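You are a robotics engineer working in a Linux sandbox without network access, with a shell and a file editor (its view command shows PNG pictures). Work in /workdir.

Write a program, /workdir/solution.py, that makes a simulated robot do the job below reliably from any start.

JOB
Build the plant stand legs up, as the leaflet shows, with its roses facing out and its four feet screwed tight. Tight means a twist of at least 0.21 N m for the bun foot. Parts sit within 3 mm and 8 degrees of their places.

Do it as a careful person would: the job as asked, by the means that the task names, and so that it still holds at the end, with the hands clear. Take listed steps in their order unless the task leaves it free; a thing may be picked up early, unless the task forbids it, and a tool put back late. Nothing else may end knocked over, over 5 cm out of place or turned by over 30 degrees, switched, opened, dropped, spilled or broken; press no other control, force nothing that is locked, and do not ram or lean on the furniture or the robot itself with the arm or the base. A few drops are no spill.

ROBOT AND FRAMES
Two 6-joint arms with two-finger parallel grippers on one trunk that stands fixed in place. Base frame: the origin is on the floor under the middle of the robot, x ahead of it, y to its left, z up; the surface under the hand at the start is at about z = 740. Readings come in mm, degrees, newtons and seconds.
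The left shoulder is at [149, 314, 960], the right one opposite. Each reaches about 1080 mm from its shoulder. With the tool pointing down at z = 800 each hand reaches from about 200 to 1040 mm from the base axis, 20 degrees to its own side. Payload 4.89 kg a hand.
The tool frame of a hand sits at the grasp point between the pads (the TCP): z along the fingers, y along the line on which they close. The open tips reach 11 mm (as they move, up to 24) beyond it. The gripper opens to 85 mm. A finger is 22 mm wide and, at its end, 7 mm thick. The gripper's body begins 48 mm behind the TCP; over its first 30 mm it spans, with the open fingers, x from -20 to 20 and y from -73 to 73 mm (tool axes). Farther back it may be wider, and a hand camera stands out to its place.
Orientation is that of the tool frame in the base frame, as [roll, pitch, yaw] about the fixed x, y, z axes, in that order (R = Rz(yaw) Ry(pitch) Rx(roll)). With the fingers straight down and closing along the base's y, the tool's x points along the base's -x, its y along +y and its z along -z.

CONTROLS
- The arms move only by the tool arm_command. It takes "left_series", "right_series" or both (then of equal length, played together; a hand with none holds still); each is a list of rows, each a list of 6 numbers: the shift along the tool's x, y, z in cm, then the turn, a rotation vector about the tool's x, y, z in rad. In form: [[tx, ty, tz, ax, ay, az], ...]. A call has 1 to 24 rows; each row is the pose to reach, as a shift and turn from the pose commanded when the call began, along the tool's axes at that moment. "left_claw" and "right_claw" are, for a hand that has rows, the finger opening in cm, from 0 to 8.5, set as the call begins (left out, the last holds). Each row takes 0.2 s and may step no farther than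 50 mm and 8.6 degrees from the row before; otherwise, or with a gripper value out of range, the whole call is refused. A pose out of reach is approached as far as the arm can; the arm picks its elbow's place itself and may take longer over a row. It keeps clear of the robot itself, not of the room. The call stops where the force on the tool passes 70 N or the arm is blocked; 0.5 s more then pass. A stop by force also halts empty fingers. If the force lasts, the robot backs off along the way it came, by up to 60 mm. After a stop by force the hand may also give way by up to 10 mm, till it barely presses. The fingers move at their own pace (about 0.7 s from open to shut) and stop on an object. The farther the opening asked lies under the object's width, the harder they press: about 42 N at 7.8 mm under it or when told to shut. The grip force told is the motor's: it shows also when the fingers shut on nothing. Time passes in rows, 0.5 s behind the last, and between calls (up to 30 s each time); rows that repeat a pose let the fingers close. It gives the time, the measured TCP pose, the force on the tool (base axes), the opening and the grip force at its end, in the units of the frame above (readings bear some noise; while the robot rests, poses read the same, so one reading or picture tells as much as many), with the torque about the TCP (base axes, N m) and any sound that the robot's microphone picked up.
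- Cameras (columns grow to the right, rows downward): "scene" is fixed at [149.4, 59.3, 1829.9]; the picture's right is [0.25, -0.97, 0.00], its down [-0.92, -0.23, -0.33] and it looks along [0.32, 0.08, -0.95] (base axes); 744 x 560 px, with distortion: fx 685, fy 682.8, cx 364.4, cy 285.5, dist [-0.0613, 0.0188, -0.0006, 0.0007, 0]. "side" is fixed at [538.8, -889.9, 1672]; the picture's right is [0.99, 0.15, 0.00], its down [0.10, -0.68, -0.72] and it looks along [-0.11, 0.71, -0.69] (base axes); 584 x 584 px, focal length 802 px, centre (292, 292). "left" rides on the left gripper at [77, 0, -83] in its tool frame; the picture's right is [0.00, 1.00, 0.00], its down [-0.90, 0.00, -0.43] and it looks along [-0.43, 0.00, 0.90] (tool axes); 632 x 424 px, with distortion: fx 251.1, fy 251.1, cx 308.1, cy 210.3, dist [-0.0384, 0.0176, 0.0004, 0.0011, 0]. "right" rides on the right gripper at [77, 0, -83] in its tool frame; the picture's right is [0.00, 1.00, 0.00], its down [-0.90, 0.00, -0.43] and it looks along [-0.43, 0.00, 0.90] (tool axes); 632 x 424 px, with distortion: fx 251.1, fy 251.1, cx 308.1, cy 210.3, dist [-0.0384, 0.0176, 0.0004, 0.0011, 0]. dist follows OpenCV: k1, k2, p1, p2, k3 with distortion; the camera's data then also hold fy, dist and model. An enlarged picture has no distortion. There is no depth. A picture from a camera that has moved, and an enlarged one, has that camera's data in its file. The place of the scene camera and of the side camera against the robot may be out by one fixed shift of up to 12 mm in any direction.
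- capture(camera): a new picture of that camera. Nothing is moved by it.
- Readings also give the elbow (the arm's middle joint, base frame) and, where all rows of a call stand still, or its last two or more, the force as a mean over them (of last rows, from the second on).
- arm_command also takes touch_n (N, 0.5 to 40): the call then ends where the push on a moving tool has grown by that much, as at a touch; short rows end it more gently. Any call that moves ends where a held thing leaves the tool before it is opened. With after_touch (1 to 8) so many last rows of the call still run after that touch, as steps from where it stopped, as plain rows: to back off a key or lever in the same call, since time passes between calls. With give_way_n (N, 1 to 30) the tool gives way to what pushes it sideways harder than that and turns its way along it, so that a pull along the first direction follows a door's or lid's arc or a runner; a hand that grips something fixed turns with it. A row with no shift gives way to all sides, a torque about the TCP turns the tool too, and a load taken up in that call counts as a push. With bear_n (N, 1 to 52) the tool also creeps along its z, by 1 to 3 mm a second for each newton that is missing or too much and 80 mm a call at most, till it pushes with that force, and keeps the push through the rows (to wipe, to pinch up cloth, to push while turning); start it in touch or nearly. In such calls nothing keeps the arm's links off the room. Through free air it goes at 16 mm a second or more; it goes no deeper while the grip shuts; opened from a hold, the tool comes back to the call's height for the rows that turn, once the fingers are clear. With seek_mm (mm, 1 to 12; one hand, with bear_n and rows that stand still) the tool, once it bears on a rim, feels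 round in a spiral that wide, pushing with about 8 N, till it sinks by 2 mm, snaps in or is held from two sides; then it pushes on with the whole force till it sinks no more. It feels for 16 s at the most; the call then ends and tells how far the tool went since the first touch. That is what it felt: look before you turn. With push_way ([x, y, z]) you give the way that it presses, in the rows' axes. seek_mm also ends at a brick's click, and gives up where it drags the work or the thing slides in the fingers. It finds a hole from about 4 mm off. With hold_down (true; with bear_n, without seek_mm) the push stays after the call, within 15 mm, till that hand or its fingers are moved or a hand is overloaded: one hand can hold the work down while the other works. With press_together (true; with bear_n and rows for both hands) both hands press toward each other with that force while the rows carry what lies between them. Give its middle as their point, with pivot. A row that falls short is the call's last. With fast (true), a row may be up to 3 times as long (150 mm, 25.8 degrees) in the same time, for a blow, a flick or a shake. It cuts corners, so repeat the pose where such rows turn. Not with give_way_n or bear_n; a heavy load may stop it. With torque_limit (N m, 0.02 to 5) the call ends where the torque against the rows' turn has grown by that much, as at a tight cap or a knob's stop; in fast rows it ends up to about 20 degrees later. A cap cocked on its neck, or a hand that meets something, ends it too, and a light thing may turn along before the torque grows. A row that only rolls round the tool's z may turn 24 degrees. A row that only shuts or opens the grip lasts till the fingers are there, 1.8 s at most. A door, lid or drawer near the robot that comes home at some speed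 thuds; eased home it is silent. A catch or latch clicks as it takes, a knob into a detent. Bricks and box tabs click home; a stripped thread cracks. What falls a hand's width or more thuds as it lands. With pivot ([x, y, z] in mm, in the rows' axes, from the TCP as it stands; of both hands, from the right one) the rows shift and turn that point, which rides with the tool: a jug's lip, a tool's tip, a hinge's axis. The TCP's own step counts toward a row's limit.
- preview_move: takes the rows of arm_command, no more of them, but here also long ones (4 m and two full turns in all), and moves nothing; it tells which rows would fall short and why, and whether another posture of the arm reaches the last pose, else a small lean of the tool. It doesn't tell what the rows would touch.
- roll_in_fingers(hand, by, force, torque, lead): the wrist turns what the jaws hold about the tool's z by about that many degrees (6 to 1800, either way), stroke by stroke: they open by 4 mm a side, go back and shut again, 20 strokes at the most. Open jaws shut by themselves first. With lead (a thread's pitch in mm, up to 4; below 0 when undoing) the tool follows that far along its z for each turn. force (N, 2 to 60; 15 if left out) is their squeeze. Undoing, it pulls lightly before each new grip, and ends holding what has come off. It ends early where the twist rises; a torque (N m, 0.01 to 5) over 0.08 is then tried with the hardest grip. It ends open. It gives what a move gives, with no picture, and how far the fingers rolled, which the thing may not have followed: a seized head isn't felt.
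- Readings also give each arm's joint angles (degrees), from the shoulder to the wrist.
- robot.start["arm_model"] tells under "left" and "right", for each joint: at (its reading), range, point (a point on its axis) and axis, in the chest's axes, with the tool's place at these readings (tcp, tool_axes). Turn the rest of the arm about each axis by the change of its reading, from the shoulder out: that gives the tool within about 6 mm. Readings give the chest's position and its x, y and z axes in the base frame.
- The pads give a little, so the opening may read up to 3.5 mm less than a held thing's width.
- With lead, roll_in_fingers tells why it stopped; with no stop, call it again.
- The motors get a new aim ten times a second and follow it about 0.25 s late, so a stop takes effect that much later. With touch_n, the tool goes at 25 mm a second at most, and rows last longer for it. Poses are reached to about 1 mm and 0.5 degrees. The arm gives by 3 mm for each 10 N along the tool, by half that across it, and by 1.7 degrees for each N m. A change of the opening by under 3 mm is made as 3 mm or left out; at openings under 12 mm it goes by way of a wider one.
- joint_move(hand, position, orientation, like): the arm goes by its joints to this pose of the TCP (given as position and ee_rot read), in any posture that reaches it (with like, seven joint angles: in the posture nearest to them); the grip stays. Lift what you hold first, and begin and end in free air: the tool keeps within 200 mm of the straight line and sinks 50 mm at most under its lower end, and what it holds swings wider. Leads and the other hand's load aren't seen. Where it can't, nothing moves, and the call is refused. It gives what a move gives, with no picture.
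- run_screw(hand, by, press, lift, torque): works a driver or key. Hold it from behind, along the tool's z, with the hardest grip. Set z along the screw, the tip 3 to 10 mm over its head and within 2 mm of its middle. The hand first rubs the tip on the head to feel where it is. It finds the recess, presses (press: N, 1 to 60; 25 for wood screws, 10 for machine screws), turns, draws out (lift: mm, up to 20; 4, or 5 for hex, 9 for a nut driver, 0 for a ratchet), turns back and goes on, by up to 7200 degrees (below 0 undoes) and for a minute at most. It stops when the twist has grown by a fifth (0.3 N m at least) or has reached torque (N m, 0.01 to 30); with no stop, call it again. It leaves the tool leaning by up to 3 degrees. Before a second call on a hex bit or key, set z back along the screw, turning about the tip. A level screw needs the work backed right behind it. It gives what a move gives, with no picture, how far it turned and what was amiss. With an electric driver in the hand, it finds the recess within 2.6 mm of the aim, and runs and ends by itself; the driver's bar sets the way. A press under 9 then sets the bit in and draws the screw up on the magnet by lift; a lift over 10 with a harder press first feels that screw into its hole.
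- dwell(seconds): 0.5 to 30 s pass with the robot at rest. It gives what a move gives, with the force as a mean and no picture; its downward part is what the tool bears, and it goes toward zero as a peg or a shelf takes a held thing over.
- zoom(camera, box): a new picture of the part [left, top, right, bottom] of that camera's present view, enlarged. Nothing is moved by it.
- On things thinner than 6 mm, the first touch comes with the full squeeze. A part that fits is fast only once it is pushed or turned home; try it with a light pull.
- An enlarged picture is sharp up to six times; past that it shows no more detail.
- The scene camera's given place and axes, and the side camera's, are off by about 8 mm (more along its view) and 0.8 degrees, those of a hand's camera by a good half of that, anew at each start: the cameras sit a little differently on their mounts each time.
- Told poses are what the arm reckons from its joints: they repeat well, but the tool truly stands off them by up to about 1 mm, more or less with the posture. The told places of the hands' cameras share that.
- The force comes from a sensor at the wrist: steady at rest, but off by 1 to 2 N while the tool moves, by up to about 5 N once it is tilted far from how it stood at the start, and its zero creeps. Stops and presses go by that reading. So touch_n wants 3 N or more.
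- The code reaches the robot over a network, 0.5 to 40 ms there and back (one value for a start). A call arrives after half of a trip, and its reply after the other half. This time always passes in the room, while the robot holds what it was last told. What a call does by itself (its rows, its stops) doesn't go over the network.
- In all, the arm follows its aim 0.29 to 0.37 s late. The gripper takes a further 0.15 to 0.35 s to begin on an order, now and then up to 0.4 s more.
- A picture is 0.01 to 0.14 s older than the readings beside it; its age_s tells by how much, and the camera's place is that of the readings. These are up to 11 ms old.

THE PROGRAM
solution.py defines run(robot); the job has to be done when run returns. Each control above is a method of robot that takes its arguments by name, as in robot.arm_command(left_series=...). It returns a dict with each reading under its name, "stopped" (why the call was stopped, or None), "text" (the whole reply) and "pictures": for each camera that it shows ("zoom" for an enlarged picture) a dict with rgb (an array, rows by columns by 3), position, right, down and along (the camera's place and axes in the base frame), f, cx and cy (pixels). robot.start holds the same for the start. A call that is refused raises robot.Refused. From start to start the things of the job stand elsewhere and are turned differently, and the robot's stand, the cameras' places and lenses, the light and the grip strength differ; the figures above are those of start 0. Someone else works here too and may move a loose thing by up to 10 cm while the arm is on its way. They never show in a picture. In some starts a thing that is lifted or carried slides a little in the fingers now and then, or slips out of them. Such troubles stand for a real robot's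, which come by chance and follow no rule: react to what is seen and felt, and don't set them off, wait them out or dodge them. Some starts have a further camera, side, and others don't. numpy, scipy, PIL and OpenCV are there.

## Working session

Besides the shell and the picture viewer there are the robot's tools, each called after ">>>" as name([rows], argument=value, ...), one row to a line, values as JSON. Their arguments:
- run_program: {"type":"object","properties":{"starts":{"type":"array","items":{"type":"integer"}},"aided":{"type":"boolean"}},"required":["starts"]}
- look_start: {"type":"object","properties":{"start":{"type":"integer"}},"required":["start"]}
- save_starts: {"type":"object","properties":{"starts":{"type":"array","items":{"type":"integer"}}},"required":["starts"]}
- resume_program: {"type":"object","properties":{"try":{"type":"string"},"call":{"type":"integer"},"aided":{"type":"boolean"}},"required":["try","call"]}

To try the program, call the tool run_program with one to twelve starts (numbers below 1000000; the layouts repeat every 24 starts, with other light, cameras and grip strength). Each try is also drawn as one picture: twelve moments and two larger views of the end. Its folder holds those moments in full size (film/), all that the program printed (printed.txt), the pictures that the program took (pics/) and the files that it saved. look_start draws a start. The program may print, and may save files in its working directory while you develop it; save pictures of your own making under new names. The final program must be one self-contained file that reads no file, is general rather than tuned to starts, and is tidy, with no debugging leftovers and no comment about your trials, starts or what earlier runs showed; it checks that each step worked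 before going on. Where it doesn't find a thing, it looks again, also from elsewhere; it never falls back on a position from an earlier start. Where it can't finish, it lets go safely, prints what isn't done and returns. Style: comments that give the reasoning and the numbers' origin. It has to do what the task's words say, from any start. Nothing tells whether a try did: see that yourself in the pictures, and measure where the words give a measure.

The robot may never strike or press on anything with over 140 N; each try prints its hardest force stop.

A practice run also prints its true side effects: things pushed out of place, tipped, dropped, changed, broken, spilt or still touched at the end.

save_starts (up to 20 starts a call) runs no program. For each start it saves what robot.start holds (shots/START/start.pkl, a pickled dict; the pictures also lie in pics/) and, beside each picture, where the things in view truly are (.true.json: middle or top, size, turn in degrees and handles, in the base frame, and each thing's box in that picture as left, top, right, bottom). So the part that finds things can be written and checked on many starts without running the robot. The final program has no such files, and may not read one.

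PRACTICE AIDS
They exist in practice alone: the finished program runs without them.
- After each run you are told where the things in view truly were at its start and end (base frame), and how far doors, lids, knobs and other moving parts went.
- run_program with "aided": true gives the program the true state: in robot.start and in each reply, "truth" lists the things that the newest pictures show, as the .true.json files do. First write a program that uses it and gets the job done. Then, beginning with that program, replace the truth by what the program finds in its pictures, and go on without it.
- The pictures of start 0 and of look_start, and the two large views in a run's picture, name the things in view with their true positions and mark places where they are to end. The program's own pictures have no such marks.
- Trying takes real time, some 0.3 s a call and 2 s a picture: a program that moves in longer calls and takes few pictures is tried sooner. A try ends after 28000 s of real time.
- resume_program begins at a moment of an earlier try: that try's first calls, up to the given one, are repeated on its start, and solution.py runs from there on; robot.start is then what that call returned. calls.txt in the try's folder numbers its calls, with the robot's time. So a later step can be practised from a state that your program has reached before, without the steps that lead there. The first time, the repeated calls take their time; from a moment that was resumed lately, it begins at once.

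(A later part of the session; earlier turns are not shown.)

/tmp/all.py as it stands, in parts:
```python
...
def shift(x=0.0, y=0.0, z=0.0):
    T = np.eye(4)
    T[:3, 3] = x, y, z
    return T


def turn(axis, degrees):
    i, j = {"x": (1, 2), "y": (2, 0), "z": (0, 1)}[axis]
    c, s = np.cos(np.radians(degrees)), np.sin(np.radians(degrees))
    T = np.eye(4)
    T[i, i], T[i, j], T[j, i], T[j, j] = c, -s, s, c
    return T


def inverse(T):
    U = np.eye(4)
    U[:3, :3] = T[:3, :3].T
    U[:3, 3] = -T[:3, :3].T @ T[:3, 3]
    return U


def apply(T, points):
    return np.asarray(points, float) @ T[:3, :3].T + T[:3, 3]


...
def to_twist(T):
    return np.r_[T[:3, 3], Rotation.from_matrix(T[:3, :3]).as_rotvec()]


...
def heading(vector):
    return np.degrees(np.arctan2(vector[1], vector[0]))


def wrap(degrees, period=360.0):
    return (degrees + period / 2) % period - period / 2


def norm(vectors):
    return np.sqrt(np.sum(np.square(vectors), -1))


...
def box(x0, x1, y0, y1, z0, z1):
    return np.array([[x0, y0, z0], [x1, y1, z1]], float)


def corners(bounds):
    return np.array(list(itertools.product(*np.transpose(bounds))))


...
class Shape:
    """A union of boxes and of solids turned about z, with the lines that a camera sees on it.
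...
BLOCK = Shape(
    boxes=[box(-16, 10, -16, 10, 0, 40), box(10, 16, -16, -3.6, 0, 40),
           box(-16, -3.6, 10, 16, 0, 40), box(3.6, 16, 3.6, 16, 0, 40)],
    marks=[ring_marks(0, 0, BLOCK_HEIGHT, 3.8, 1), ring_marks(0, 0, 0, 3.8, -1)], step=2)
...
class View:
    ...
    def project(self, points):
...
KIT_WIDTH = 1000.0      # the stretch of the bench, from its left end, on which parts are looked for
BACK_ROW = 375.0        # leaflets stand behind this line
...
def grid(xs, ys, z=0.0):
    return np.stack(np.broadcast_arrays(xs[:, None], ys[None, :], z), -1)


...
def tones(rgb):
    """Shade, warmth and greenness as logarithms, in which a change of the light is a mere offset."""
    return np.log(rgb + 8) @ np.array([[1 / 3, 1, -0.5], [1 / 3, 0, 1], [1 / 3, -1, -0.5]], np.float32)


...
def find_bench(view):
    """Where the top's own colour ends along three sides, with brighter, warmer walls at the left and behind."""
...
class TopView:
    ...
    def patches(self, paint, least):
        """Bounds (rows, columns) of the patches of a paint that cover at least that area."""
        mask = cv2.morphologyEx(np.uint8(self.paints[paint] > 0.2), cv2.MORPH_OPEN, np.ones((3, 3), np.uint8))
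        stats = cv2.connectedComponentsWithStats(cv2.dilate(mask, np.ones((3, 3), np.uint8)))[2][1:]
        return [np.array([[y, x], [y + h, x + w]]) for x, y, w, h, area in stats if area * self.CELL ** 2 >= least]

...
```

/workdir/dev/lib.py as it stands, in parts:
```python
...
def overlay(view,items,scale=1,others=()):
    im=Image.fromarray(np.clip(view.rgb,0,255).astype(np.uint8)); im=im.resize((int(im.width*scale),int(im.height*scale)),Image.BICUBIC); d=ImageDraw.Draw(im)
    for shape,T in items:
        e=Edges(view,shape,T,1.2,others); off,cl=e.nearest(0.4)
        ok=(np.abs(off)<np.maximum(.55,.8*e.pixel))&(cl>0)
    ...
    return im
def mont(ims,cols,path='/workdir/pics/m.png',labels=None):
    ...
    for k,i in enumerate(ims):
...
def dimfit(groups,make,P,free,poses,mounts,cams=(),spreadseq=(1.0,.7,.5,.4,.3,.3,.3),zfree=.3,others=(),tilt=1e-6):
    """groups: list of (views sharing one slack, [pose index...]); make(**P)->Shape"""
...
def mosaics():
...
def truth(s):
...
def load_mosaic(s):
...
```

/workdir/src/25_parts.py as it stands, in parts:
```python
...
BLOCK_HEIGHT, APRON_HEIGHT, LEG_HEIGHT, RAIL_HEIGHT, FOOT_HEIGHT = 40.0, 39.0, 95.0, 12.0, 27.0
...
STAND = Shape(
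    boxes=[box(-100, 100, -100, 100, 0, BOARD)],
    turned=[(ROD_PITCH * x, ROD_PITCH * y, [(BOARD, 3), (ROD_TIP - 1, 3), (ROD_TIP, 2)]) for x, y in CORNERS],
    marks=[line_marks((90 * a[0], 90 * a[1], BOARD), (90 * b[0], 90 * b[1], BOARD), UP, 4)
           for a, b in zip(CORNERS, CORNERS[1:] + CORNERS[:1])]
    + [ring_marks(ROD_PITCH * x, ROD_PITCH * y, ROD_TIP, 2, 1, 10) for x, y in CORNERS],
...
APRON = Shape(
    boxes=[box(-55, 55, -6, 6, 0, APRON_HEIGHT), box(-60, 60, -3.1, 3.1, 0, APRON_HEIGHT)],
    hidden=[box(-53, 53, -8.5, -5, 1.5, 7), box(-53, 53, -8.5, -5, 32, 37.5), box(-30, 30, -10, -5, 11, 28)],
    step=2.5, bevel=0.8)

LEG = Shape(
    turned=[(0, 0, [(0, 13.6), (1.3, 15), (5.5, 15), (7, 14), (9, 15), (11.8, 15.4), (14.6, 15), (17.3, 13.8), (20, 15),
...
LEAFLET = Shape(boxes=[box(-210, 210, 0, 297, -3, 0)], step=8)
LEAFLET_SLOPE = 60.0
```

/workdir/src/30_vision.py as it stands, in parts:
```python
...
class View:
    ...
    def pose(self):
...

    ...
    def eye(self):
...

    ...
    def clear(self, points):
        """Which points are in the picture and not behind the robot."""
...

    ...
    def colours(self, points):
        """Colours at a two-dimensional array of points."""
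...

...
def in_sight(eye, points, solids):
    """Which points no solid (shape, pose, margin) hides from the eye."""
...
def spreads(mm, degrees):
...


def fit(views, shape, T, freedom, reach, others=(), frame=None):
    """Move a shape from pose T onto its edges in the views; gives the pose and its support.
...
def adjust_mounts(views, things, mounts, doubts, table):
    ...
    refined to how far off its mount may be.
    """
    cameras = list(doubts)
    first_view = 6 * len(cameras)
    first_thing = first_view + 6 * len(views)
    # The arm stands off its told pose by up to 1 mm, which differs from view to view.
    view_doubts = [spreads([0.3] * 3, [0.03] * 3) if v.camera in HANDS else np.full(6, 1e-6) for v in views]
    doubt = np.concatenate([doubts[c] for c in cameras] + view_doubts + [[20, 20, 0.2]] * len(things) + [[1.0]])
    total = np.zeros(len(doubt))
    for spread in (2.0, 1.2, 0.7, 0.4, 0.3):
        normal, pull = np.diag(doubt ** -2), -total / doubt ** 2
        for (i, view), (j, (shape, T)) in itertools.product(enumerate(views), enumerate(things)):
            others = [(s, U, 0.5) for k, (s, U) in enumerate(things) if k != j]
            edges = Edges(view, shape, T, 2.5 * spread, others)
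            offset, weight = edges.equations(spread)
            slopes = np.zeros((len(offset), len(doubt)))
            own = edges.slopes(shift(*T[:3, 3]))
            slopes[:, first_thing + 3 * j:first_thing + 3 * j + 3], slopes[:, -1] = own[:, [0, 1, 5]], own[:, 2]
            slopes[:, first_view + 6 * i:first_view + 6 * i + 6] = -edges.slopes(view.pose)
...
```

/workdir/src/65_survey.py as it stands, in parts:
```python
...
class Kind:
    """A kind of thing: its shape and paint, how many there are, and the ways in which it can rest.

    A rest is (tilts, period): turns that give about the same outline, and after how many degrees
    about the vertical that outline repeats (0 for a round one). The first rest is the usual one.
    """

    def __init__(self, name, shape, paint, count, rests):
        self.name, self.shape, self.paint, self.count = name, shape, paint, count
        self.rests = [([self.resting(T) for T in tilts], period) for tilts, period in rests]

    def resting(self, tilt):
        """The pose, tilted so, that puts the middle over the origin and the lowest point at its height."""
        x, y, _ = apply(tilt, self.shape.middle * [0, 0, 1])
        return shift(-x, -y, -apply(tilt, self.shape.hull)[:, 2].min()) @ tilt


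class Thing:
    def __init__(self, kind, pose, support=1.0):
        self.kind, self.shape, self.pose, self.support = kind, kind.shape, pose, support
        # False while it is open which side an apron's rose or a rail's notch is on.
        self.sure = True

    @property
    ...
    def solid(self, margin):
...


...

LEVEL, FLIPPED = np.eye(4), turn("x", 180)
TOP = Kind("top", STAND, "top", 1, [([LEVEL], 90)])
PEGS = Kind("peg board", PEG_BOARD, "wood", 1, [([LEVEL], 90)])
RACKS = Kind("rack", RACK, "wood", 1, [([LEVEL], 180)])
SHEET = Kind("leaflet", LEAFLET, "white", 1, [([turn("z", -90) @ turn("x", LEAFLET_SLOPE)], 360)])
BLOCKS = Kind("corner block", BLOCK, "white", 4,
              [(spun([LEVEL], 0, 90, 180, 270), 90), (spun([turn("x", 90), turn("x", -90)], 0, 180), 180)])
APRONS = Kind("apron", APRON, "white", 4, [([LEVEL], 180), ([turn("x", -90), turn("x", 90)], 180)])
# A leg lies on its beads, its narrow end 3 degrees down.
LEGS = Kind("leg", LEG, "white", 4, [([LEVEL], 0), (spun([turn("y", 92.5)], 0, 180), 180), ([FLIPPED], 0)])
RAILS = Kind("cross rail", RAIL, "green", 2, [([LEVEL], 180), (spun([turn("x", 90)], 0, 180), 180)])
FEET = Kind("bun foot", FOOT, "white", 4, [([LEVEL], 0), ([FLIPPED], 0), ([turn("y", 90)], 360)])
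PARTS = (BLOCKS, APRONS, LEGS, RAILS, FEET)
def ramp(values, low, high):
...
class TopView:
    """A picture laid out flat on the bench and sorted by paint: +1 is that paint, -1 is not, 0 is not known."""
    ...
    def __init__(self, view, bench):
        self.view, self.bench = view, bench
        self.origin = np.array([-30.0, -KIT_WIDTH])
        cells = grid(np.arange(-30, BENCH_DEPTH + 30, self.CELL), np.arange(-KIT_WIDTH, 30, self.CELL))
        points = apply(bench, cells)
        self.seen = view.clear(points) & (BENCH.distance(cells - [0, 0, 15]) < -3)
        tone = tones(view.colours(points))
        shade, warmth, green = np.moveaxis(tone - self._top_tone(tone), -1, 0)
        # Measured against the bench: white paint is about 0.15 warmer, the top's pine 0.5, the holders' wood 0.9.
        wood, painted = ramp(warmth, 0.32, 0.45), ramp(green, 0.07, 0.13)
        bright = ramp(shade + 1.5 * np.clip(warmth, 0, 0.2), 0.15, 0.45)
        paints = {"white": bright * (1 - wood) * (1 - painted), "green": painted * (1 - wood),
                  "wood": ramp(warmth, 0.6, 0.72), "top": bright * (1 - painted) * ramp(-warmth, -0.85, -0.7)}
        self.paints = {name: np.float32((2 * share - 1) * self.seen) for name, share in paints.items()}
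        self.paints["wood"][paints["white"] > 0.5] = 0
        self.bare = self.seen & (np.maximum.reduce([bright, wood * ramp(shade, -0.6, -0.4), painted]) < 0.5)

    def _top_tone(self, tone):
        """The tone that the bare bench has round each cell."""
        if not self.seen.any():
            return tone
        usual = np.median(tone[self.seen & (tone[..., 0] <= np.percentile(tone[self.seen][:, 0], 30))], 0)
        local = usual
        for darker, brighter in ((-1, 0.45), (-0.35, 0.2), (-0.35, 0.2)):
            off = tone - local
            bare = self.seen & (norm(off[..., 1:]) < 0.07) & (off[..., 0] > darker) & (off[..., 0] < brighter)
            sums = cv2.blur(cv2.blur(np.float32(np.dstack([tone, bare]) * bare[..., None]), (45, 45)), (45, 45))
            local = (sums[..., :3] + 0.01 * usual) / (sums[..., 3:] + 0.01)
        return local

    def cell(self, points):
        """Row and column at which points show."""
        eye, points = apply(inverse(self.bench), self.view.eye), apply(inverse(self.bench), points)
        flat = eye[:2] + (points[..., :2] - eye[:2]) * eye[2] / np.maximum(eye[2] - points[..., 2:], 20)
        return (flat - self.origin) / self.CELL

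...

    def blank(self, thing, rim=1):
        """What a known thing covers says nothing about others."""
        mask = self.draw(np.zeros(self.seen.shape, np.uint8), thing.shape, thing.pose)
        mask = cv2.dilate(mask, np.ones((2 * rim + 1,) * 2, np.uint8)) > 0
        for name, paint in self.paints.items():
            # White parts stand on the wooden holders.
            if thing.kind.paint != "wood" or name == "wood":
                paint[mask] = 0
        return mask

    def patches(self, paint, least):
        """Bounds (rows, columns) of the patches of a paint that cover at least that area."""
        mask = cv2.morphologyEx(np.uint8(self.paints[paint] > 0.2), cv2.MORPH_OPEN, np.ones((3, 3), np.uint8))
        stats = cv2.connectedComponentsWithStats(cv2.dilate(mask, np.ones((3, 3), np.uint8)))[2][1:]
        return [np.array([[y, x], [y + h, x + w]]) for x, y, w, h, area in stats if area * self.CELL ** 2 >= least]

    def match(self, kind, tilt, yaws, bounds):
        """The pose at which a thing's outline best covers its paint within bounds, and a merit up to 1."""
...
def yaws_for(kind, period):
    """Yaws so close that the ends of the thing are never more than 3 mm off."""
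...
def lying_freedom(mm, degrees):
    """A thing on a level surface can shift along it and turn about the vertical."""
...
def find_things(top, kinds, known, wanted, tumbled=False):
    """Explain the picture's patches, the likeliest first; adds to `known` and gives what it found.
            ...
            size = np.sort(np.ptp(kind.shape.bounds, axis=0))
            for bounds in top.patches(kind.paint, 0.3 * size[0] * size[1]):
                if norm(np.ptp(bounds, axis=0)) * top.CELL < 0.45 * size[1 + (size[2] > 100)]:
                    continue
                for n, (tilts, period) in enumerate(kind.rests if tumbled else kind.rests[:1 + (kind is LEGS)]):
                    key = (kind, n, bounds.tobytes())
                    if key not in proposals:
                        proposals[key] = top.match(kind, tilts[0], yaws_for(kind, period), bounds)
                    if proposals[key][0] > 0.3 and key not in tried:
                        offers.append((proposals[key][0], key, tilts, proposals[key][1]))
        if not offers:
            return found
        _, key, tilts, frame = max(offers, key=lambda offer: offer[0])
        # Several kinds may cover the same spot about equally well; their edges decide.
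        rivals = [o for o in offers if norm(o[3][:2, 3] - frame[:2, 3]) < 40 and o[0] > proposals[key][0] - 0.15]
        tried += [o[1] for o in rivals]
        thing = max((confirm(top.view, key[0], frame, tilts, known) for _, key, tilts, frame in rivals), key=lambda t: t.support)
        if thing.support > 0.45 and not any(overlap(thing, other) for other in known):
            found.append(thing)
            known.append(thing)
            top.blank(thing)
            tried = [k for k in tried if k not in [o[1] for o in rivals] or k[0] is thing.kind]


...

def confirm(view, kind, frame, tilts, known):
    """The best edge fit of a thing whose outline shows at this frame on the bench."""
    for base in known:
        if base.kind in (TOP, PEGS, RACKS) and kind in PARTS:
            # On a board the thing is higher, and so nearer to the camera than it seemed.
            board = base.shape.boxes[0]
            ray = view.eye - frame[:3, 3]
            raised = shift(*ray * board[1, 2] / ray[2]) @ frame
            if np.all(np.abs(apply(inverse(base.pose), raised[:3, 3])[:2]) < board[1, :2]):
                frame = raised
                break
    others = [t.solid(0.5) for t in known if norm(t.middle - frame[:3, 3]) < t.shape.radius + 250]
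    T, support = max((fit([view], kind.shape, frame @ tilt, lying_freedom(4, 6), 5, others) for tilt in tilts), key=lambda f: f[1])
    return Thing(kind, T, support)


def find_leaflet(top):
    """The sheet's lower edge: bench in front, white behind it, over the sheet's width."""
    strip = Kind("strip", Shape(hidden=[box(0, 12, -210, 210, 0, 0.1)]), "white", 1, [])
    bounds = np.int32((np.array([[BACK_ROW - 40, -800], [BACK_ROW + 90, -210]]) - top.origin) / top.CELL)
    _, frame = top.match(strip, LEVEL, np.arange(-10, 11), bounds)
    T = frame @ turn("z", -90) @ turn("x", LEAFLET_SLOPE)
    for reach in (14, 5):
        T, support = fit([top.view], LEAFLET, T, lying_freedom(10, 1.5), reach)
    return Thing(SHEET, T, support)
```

```bash
cd /workdir && python3 - <<'E'
p='src/65_survey.py'; s=open(p).read()
s=s.replace('''        # False while it is open which side an apron's rose or a rail's notch is on.
        self.sure = True
''','''        # Once the thing is built in, its pose in the stand's frame.
        self.seat = None
''')
s=s.replace('''        # Measured against the bench: white paint is about 0.15 warmer, the top's pine 0.5, the holders' wood 0.9.
        wood, painted = ramp(warmth, 0.32, 0.45), ramp(green, 0.07, 0.13)
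''','''        # Measured against the bench: white paint is about 0.15 warmer, the top's pine 0.37, the holders' wood 0.54.
        wood, painted = ramp(warmth, 0.32, 0.45), ramp(green, 0.07, 0.13)
''')
s=s.replace('''"wood": ramp(warmth, 0.6, 0.72), "top": bright * (1 - painted) * ramp(-warmth, -0.85, -0.7)}''','''"wood": wood, "top": bright * (1 - painted) * ramp(-warmth, -0.56, -0.48)}''')
s=s.replace('''        self.bare = self.seen & (np.maximum.reduce([bright, wood * ramp(shade, -0.6, -0.4), painted]) < 0.5)
''','''        # Shadows darken the bench but hardly tint it.
        self.strange = self.seen & ((shade > 0.3) | (shade < -0.9) | (np.hypot(warmth / 2, green) > 0.1))
''')
a=s.index('    def _top_tone'); b=s.index('    def cell(')
s=s[:a]+'''    def _top_tone(self, tone):
        """The tone that the bare bench has round each cell, followed from its shaded parts into the lamp's light."""
        coarse, seen = tone[::4, ::4], self.seen[::4, ::4]
        if not seen.any():
            return tone
        local = usual = np.median(coarse[seen & (coarse[..., 0] <= np.percentile(coarse[seen][:, 0], 30))], 0)
        for darker, brighter in [(-1, 0.3)] + [(-0.35, 0.2)] * 6:
            off = coarse - local
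            bare = seen & (norm(off[..., 1:]) < 0.07) & (off[..., 0] > darker) & (off[..., 0] < brighter)
            layers = np.float32(np.dstack([coarse, bare]) * bare[..., None])
            sums = cv2.GaussianBlur(layers, (0, 0), 4) + 0.03 * cv2.GaussianBlur(layers, (0, 0), 15)
            local = (sums[..., :3] + 1e-5 * usual) / (sums[..., 3:] + 1e-5)
        return cv2.resize(local, tone.shape[1::-1])

'''+s[b:]
s=s.replace('''            if thing.kind.paint != "wood" or name == "wood":
                paint[mask] = 0
        return mask
''','''            if thing.kind.paint != "wood" or name == "wood":
                paint[mask] = 0
        self.strange &= cv2.dilate(np.uint8(mask), np.ones((7, 7), np.uint8)) == 0
''')
s=s.replace('def blank(self, thing, rim=1):','def blank(self, thing):').replace('np.ones((2 * rim + 1,) * 2, np.uint8)','np.ones((3, 3), np.uint8)')
a=s.index('def confirm(')
s=s[:a]+'''def confirm(view, kind, frame, tilts, known):
    """The best edge fit of a thing whose outline shows at this frame on the bench."""
    for base in known:
        if base.kind in (TOP, PEGS, RACKS) and kind in PARTS:
            # What would cut into a board stands on it, and so is nearer to the camera than it seemed.
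            board, skin = base.shape.boxes[0], apply(inverse(base.pose) @ frame @ tilts[0], kind.skin)
            if np.any(np.all((skin[:, :2] > board[0, :2] + 4) & (skin[:, :2] < board[1, :2] - 4), 1) & (skin[:, 2] < board[1, 2])):
                ray = view.eye - frame[:3, 3]
                frame = shift(*ray * board[1, 2] / ray[2]) @ frame
                break
    others = screens(known, frame[:3, 3])
    T, support = max((fit([view], kind.shape, frame @ tilt, lying_freedom(4, 6), 5, others) for tilt in tilts), key=lambda f: f[1])
    return Thing(kind, right_way_round(view, kind, T, others), support)


def screens(things, point, *without):
    """The solids that may hide what stands at a point."""
    return [t.solid(0.5) for t in things if t not in without and norm(t.middle - point) < t.shape.radius + 300]


def right_way_round(view, kind, T, others):
    """An apron's outline hardly tells where its rose is, nor a rail's where its notch is; the colours do."""
    if kind is APRONS:
        poses = [T, T @ turn("z", 180)]
        return poses[np.argmax([rose_sign(view, U, others) for U in poses])]
    if kind is RAILS and abs(T[2, 2]) > 0.7:
        upright = T if T[2, 2] > 0 else T @ RAIL_FLIP
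        notched = shows_notch(view, upright, others)
        return T if notched is None else upright if notched else upright @ RAIL_FLIP
    return T


def rose_sign(view, T, others):
    """Above 0 where the rose's place shows pink, below 0 where it is in plain sight and doesn't."""
    points = apply(T, np.array(list(itertools.product(range(-6, 7, 2), (-7, -8, -9), range(14, 26, 2)))))
    seen = view.clear(points) & in_sight(view.eye, points, [(APRON_BODY, T, 0.0), *others])
    if seen.sum() < 12:
        return 0.0
    # The rose is 0.25 less green than the white paint round it.
    paint = np.median(tones(view.colours(apply(T, grid(np.arange(-48, 49, 4.0), np.array([-3.0, 3.0]), APRON_HEIGHT))))[..., 2])
    pink = paint - np.percentile(tones(view.colours(points[None, seen]))[0, :, 2], 15)
    return (pink - 0.08) * seen.mean()


def shows_notch(view, T, others):
    """Whether a rail's upper face has steps across it near its middle; None where that is hidden."""
    x = np.arange(-45, 45.1, 0.5)
    points = apply(T, grid(x, np.arange(-4, 5.0), RAIL_HEIGHT))
    middle = (np.abs(x) > 6) & (np.abs(x) < 15)
    seen = view.clear(points[:, 4]) & in_sight(view.eye, points[:, 4], others)
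    if not seen[middle].all():
        return None
    shade = tones(view.colours(points))[..., 0].mean(1)
    steps = np.abs(np.roll(shade, 2) - np.roll(shade, -2))
    return steps[middle].max() > 0.04 + 2 * np.median(steps[seen])


def find_top(view, bench):
    """The stand's top as a camera that isn't calibrated yet shows it: a little too high, low or tilted."""
    top = TopView(view, bench)
    area = np.int32((np.array([[80, -KIT_WIDTH + 100], [BACK_ROW - 40, -100]]) - top.origin) / top.CELL)
    T = top.match(TOP, LEVEL, yaws_for(TOP, 90), area)[1]
    for reach in (8, 3):
        T, support = fit([view], STAND, T, spreads([8, 8, 10], [0.8, 0.8, 4]), reach)
    return Thing(TOP, T, support)


def find_leaflet(top):
    """The sheet's lower edge: bench in front, white behind it, over the sheet's width."""
    strip = Kind("strip", Shape(hidden=[box(0, 12, -210, 210, 0, 0.1)]), "white", 1, [])
    bounds = np.int32((np.array([[BACK_ROW - 40, -800], [BACK_ROW + 90, -210]]) - top.origin) / top.CELL)
    _, frame = top.match(strip, LEVEL, np.arange(-10, 11), bounds)
    T = frame @ turn("z", -90) @ turn("x", LEAFLET_SLOPE)
    for reach in (14, 5):
        T, support = fit([top.view], LEAFLET, T, lying_freedom(10, 1.5), reach)
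    return Thing(SHEET, T, support)


def find_clutter(top):
    """Boxes round whatever else stands on the bench."""
    mask = cv2.morphologyEx(np.uint8(top.strange), cv2.MORPH_OPEN, np.ones((7, 7), np.uint8))
    boxes = []
    for x, y, w, h, area in cv2.connectedComponentsWithStats(mask)[2][1:]:
        (u0, v0), (u1, v1) = top.origin + top.CELL * np.array([[y, x], [y + h, x + w]])
        # One view doesn't tell heights: large things in the back row count as leaflets, the rest as jars.
        if area * top.CELL ** 2 > 300:
            boxes.append(box(u0, u1, v0, v1, 0, 265 if u1 > BACK_ROW + 60 and area * top.CELL ** 2 > 4000 else 65))
    return [(Shape(hidden=[b]), top.bench, 3.0) for b in boxes]
'''
s=s.replace('''        self.rests = [([self.resting(T)''','''        self.skin = shape.skin(6)
        self.rests = [([self.resting(T)''')
s=s.replace('''LEVEL, FLIPPED = np.eye(4), turn("x", 180)
''','''LEVEL, FLIPPED = np.eye(4), turn("x", 180)
RAIL_FLIP = shift(z=RAIL_HEIGHT) @ FLIPPED
''')
open(p,'w').write(s)
p='src/25_parts.py'; s=open(p).read()
s=s.replace('''    step=2.5, bevel=0.8)
''','''    step=2.5, bevel=0.8)
APRON_BODY = Shape(hidden=APRON.boxes[:1])
''')
s=s.replace('''LEAFLET_SLOPE = 60.0
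''','''LEAFLET_SLOPE = 60.0
EASEL = Shape(hidden=[box(-210, 210, 0, 297, -170, 0)])
''')
open(p,'w').write(s)
p='src/30_vision.py'; s=open(p).read()
s=s.replace('''    total = np.zeros(len(doubt))
''','''    total = np.zeros(len(doubt))
    total[first_view:first_thing] = np.concatenate([to_twist(view.slack) for view in views])
''')
open(p,'w').write(s)
E
cat > /tmp/t7.py <<'E'
import sys; sys.path.insert(0,'/workdir/dev')
from lib import *
ims=[]; S=[int(a) for a in sys.argv[1:]] or list(mosaics())
def calibrated(s):
    rig,v,m=load_mosaic(s); b=find_bench(v); st=find_top(m,b)
    tr=[t for t in truth(s) if t['name']=='stand top'][0]
    y=heading(st.pose[:3,0]); y+=wrap(tr['yaw']-y,90)
    T=shift(*tr['centre'][:2],740)@turn('z',y)
    rig.mounts['scene']=inverse(m.told)@T@inverse(st.pose)@m.pose
    st.pose=T
    return rig,v,m,find_bench(v),st
if __name__=='__main__':
  for s in S:
    rig,v,m,b,st=calibrated(s); t=time.time()
    top=TopView(m,b); known=[find_leaflet(top),st]; top.blank(known[0]); top.blank(st); W={k:k.count for k in (TOP,PEGS,RACKS)+PARTS}
    find_things(top,[PEGS,RACKS],known,W); t1=time.time()
    find_things(top,PARTS,known,W); cl=find_clutter(top)
    print(s,'%.1f %.1f'%(t1-t,time.time()-t1),{k.name[-5:]:[round(x.support,2) for x in known if x.kind is k] for k in (SHEET,TOP,PEGS,RACKS)+PARTS})
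    bad=[]
    for tr in truth(s):
        c=np.array(tr['centre']); x=min(known,key=lambda x:norm(x.middle-c)); d=x.middle-c
        dy=wrap(heading(x.pose[:3,0])-tr['yaw'],180 if x.kind is RAILS else 360) if x.kind in (BLOCKS,APRONS,RAILS) else 0
        dt=np.degrees(np.arccos(np.clip(x.pose[2,2],-1,1)))-tr['tilt']
        if norm(d)>4 or abs(dy)>4 or abs(dt)>5: bad.append((tr['name'],d.round(),round(dy),round(dt)))
    print('   ',bad,[c[0].boxes[0].T.round().astype(int).ravel().tolist() for c in cl if c[0].boxes[0][1,1]>-900])
    im=overlay(m,[(x.shape,x.pose) for x in known]); ims.append(im.resize((im.width*2//(2 if len(S)==1 else 4),im.height*2//(2 if len(S)==1 else 4)),Image.LANCZOS))
  mont(ims[:4],2 if len(S)>1 else 1,labels=S)
E
python3 /tmp/t7.py
```

```text
0 0.6 2.1 {'aflet': [0.62], 'top': [0.84], 'board': [0.62], 'rack': [0.52], 'block': [0.92, 0.88, 1.0, 0.94], 'apron': [0.77, 0.74, 0.69, 0.86], 'leg': [0.67, 0.72, 0.69, 0.68], ' rail': [0.68, 0.99], ' foot': [0.95, 0.93, 0.94, 0.96]}
    [('corner block', array([-2.,  1.,  6.]), 0, 0)] [[314, 348, -640, -558, 0, 65], [400, 597, -1000, -890, 0, 265]]
1 0.8 2.4 {'aflet': [0.72], 'top': [0.69], 'board': [0.86], 'rack': [0.56], 'block': [0.9, 0.93, 0.95, 0.91], 'apron': [0.88, 0.87, 0.76, 0.79], 'leg': [0.69, 0.68, 0.64, 0.67], ' rail': [0.68, 0.75], ' foot': [1.0, 1.0, 0.99, 1.0]}
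    [] [[400, 597, -1000, -894, 0, 265]]
4 0.6 1.8 {'aflet': [0.67], 'top': [0.86], 'board': [0.86], 'rack': [0.52], 'block': [1.0, 1.0, 0.96, 0.94], 'apron': [0.82, 0.88, 0.78], 'leg': [0.88, 0.64, 0.61, 0.64], ' rail': [0.84, 0.83], ' foot': [0.98, 0.95, 0.94, 1.0]}
    [('rose apron', array([-52.,  82., -14.]), -38, 180)] [[228, 330, -920, -850, 0, 65]]
5 0.6 2.1 {'aflet': [0.61], 'top': [0.87], 'board': [0.75], 'rack': [0.52], 'block': [0.88, 0.92, 0.95, 0.9], 'apron': [0.58, 0.76, 0.76], 'leg': [0.61, 0.59, 0.61, 0.6], ' rail': [0.73, 0.72], ' foot': [0.98, 0.95, 0.99, 0.96]}
    [('rose apron', array([146.,  23., -12.]), 0, 0), ('rose apron', array([-2., -1., -6.]), -1, 0)] [[10, 40, -660, -547, 0, 65], [339, 362, -644, -566, 0, 65], [394, 454, -994, -896, 0, 65], [459, 483, -916, -896, 0, 65], [558, 576, -619, -198, 0, 265]]
6 0.6 1.9 {'aflet': [0.67], 'top': [0.88], 'board': [0.88], 'rack': [], 'block': [0.97, 0.86, 0.98, 0.94], 'apron': [0.87, 0.89, 0.9, 0.57], 'leg': [0.81, 0.62, 0.56, 0.68], ' rail': [0.92, 0.82], ' foot': [1.0, 0.95, 0.92, 0.93]}
    [('rose apron', array([ 4., -2., -6.]), 1, 0), ('rose apron', array([ 4., -2., -6.]), 1, 0), ('rose apron', array([ 5., -1., -7.]), 1, 0)] [[106, 189, -655, -571, 0, 65], [228, 260, -650, -568, 0, 65], [302, 330, -648, -565, 0, 65], [402, 597, -1000, -898, 0, 265]]
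8 0.8 2.0 {'aflet': [0.74], 'top': [0.91], 'board': [1.0], 'rack': [], 'block': [0.99, 0.97, 0.8, 0.85], 'apron': [0.68, 0.6, 0.8], 'leg': [0.59, 0.51, 0.55, 0.57], ' rail': [0.9, 0.75], ' foot': [1.0, 0.99, 1.0, 1.0]}
    [('rose apron', array([-1., -2., -7.]), 0, 0), ('rose apron', array([-0., -2., -7.]), 0, 0), ('rose apron', array([-178.,   55.,   -1.]), 98, 0)] [[86, 159, -644, -562, 0, 65], [194, 232, -644, -562, 0, 65], [264, 345, -644, -560, 0, 65], [374, 456, -684, -662, 0, 65]]
10 0.6 1.8 {'aflet': [0.57], 'top': [0.87], 'board': [0.8], 'rack': [0.56], 'block': [0.96, 0.91, 0.91, 1.0], 'apron': [0.69, 0.67, 0.81], 'leg': [0.63, 0.64, 0.64, 0.61], ' rail': [0.96, 0.86], ' foot': [0.99, 1.0, 1.0, 1.0]}
    [('rose apron', array([122., -18., -14.]), 23, 180)] [[399, 566, -1000, -894, 0, 265]]
17 0.6 1.9 {'aflet': [0.59], 'top': [0.86], 'board': [0.78], 'rack': [0.58], 'block': [0.98, 0.86, 0.95, 0.92], 'apron': [0.87, 0.89, 0.83, 0.65], 'leg': [0.65, 0.64, 0.68, 0.67], ' rail': [0.95, 0.99], ' foot': [0.95, 0.94, 0.95, 0.91]}
    [] [[400, 597, -1000, -890, 0, 265]]
19 0.6 2.3 {'aflet': [0.6], 'top': [0.85], 'board': [0.83], 'rack': [0.73], 'block': [0.92, 0.96, 0.9, 0.89], 'apron': [0.81, 0.71, 0.64], 'leg': [0.61, 0.62, 0.63, 0.57], ' rail': [0.82, 0.9], ' foot': [1.0, 0.95, 0.95, 0.94]}
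    [('rose apron', array([-139.,   80.,  -14.]), -25, 180)] [[274, 380, -890, -842, 0, 65]]
21 0.6 2.6 {'aflet': [0.66], 'top': [0.86], 'board': [0.74], 'rack': [], 'block': [0.91, 0.99, 0.91, 0.91], 'apron': [0.85, 0.84, 0.82, 0.66], 'leg': [0.64, 0.69, 0.62, 0.62], ' rail': [0.85, 0.98], ' foot': [0.95, 0.95, 1.0, 0.98]}
    [('rose apron', array([ 2.,  0., -6.]), 0, 0), ('corner block', array([-0., -0.,  0.]), 90, 0), ('rose apron', array([ 2., -0., -7.]), 0, 0), ('rose apron', array([ 3., -0., -7.]), 0, 0)] [[114, 201, -670, -580, 0, 65], [237, 272, -650, -570, 0, 65], [309, 340, -640, -558, 0, 65], [404, 525, -955, -894, 0, 265]]
23 0.6 1.7 {'aflet': [0.47], 'top': [0.82], 'board': [0.67], 'rack': [0.55], 'block': [0.99, 1.0, 0.85, 0.94], 'apron': [0.83, 0.74, 0.74], 'leg': [0.67, 0.67, 0.83, 0.57], ' rail': [0.78, 0.82], ' foot': [0.88, 0.94, 1.0, 0.93]}
    [('rose apron', array([ 74., -17.,   6.]), -160, 0)] [[6, 54, -652, -544, 0, 65], [399, 597, -1000, -892, 0, 265]]
```

```bash
cd /workdir && cat > /tmp/t8.py <<'E'
import sys; sys.path.insert(0,'/workdir/dev'); sys.path.insert(0,'/tmp')
from t7 import *
ims=[]
for s in (4,19):
    rig,v,m,b,st=calibrated(s)
    top=TopView(m,b); known=[find_leaflet(top),st]; top.blank(known[0]); top.blank(st); W={k:k.count for k in (TOP,PEGS,RACKS)+PARTS}
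    w0=top.paints['white'].copy()
    find_things(top,[PEGS,RACKS],known,W); find_things(top,PARTS,known,W)
    im=overlay(m,[(x.shape,x.pose) for x in known]); uv=m.project(apply(b,corners(box(40,440,-950,-520,0,0)))); im=im.crop(tuple(np.r_[uv.min(0),uv.max(0)].astype(int))); ims.append(im)
    for bd in top.patches('white',100): print(s,(top.origin+1.5*bd).ravel(),top.match(APRONS,APRONS.rests[0][0][0],yaws_for(APRONS,180),bd)[0])
mont(ims,2)
E
python3 /tmp/t8.py
```

```text
4 [  57. -619.   66. -607.] -0.3335135281085968
4 [  61.5 -553.    70.5 -541. ] -0.3367217481136322
4 [   75.  -1000.    126.   -965.5] 0.38264763355255127
4 [  82.5 -622.    90.  -608.5] -0.30792662501335144
4 [ 127.5 -625.   136.5 -613. ] -0.3180347979068756
4 [ 132.  -557.5  141.  -545.5] -0.3208090364933014
4 [  159.  -1000.    211.5  -950.5] 0.4130699336528778
4 [ 198.  -629.5  207.  -617.5] -0.32670626044273376
4 [ 226.5 -923.5  331.5 -845.5] 0.22260025143623352
4 [  399.  -1000.    541.5  -896.5] 0.5996952652931213
19 [   81.  -1000.    135.   -962.5] 0.384847491979599
19 [ 121.5 -667.   130.5 -653.5] -0.24757879972457886
19 [ 120.  -599.5  129.  -587.5] -0.27081725001335144
19 [ 145.5 -599.5  154.5 -586. ] -0.2945697009563446
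19 [  166.5 -1000.    223.5  -949. ] 0.48841115832328796
19 [ 265.5 -895.   385.5 -839.5] 0.19322383403778076
19 [  274.5 -1000.    303.   -970. ] -0.17806705832481384
19 [ 288.  -665.5  297.  -652. ] -0.23018193244934082
19 [  403.5 -1000.    598.5  -895. ] 0.5853537321090698
19 [ 486.  -932.5  544.5 -892. ] 0.2861102521419525
19 [ 496.5 -304.   588.  -289. ] 0.2860773503780365
19 [ 547.5 -935.5  594.  -892. ] 0.260405957698822
```

View /workdir/pics/m.png

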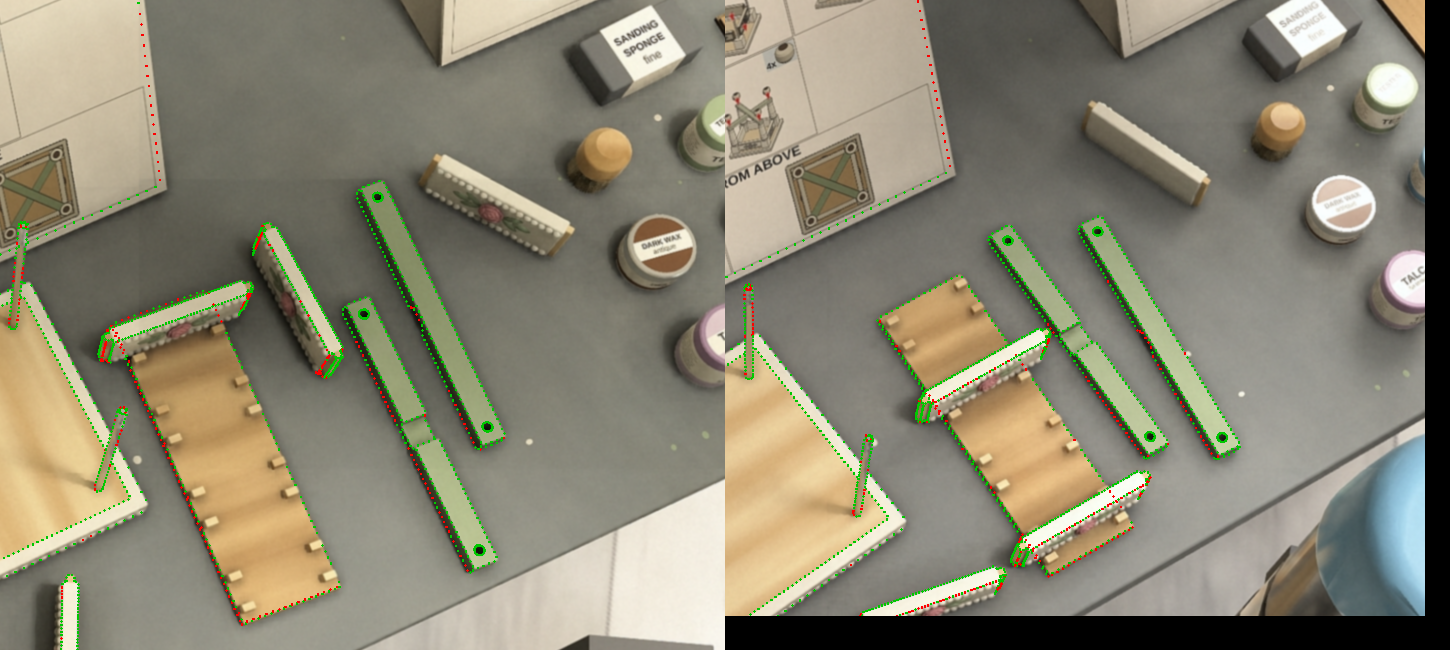

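```bash
cd /workdir && python3 - <<'E'
p='src/65_survey.py'; s=open(p).read()
s=s.replace('''        paints = {"white": bright * (1 - wood) * (1 - painted), "green": painted * (1 - wood),
''','''        # A white face in the shade is no brighter than the bench, but tinted otherwise.
        shaded = 0.55 * ramp(np.hypot(warmth, 2 * green), 0.04, 0.09)
        paints = {"white": np.maximum(bright * (1 - painted), shaded) * (1 - wood), "green": painted * (1 - wood),
''')
s=s.replace('''        stats = cv2.connectedComponentsWithStats(cv2.dilate(mask, np.ones((3, 3), np.uint8)))[2][1:]
''','''        # Aprons cut the rack into pieces.
        bridge = 33 if paint == "wood" else 3
        stats = cv2.connectedComponentsWithStats(cv2.dilate(mask, np.ones((bridge, bridge), np.uint8)))[2][1:]
''')
s=s.replace('if proposals[key][0] > 0.3 and','if proposals[key][0] > 0.25 and')
s=s.replace('''    def __init__(self, name, shape, paint, count, rests):
        self.name, self.shape, self.paint, self.count = name, shape, paint, count
''','''    def __init__(self, name, shape, paint, count, rests, least=0.5):
        self.name, self.shape, self.paint, self.count, self.least = name, shape, paint, count, least
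''')
s=s.replace('''about the vertical that outline repeats (0 for a round one). The first rest is the usual one.
''','''about the vertical that outline repeats (0 for a round one). The first rest is the usual one.
    `least` is the share of its lines that a picture has to show for the thing to count as found.
''')
s=s.replace('[([LEVEL], 90)])\nRACKS','[([LEVEL], 90)], 0.3)\nRACKS').replace('"wood", 1, [([LEVEL], 180)])','"wood", 1, [([LEVEL], 180)], 0.25)')
s=s.replace('0, 180), 180)])\nAPRONS','0, 180), 180)], 0.6)\nAPRONS').replace('([FLIPPED], 0)])\nRAILS','([FLIPPED], 0)], 0.42)\nRAILS').replace('([turn("y", 90)], 360)])','([turn("y", 90)], 360)], 0.6)')
s=s.replace('thing.support > 0.45 and','thing.support > thing.kind.least and')
open(p,'w').write(s)
E
cat > /tmp/t8.py <<'E'
import sys; sys.path.insert(0,'/workdir/dev'); sys.path.insert(0,'/tmp')
from t7 import *
for s in (4,19,21,10,17):
    rig,v,m,b,st=calibrated(s)
    top=TopView(m,b); known=[find_leaflet(top),st]; top.blank(known[0]); top.blank(st); W={k:k.count for k in (TOP,PEGS,RACKS)+PARTS}
    find_things(top,[PEGS,RACKS],known,W); find_things(top,PARTS,known,W)
    r=[k for k in known if k.kind is RACKS]
    if r: dimfit([([m],[0])],lambda l,w:Shape(boxes=[box(-l,l,-w,w,0,6)],step=4),dict(l=128.5,w=40),['l','w'],[r[0].pose],rig.mounts,spreadseq=(2,1.5,1,.7,.5),others=[k.solid(2) for k in known if k.kind is APRONS])
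    dimfit([([m],[0])],lambda l,h:Shape(boxes=[box(-l,l,0,h,-3,0)],step=6),dict(l=212,h=297),['l','h'],[known[0].pose@shift(y=-3)],rig.mounts,spreadseq=(4,4,3,2,1.5,1,.7,.5),tilt=1,zfree=3)
    if s==21:
        ims=[]
        for k in known:
            if k.kind is BLOCKS:
                print([round(fit([m],BLOCK,k.pose@turn('z',a),lying_freedom(1,2),1)[1],2) for a in (0,90,180,270)])
                uv=m.project(k.middle); ims.append(overlay(m,[(BLOCK,k.pose)],3).crop(tuple((3*np.r_[uv-55,uv+55]).astype(int))))
        uv=m.project(apply(known[0].pose,LEAFLET.hull)); ims.append(overlay(m,[(LEAFLET,known[0].pose)],.4).crop(tuple((.4*np.r_[uv.min(0)-30,uv.max(0)+30]).astype(int))))
        mont(ims,5)
E
python3 /tmp/t8.py
```

```text
{'l': '127.72+-0.12', 'w': '39.77+-0.04'} rms 0.139 121
{'l': '211.28+-0.53', 'h': '301.53+-0.77'} rms 0.163 199
{'l': '127.64+-0.07', 'w': '39.79+-0.04'} rms 0.225 153
{'l': '211.18+-0.44', 'h': '301.41+-0.65'} rms 0.126 242
{'l': '128.49+-1.99', 'w': '39.80+-0.03'} rms 0.110 102
{'l': '212.04+-0.56', 'h': '301.71+-0.79'} rms 0.259 172
[0.91, 0.81, 0.8, 0.9]
[0.99, 0.91, 0.84, 0.94]
[0.91, 0.73, 0.57, 0.7]
[0.91, 0.84, 0.7, 0.8]
{'l': '127.64+-0.07', 'w': '39.69+-0.03'} rms 0.108 136
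{'l': '211.18+-0.53', 'h': '301.77+-0.77'} rms 0.056 252
{'l': '128.25+-0.14', 'w': '39.76+-0.03'} rms 0.103 107
{'l': '211.56+-0.44', 'h': '300.62+-0.67'} rms 0.148 221
```

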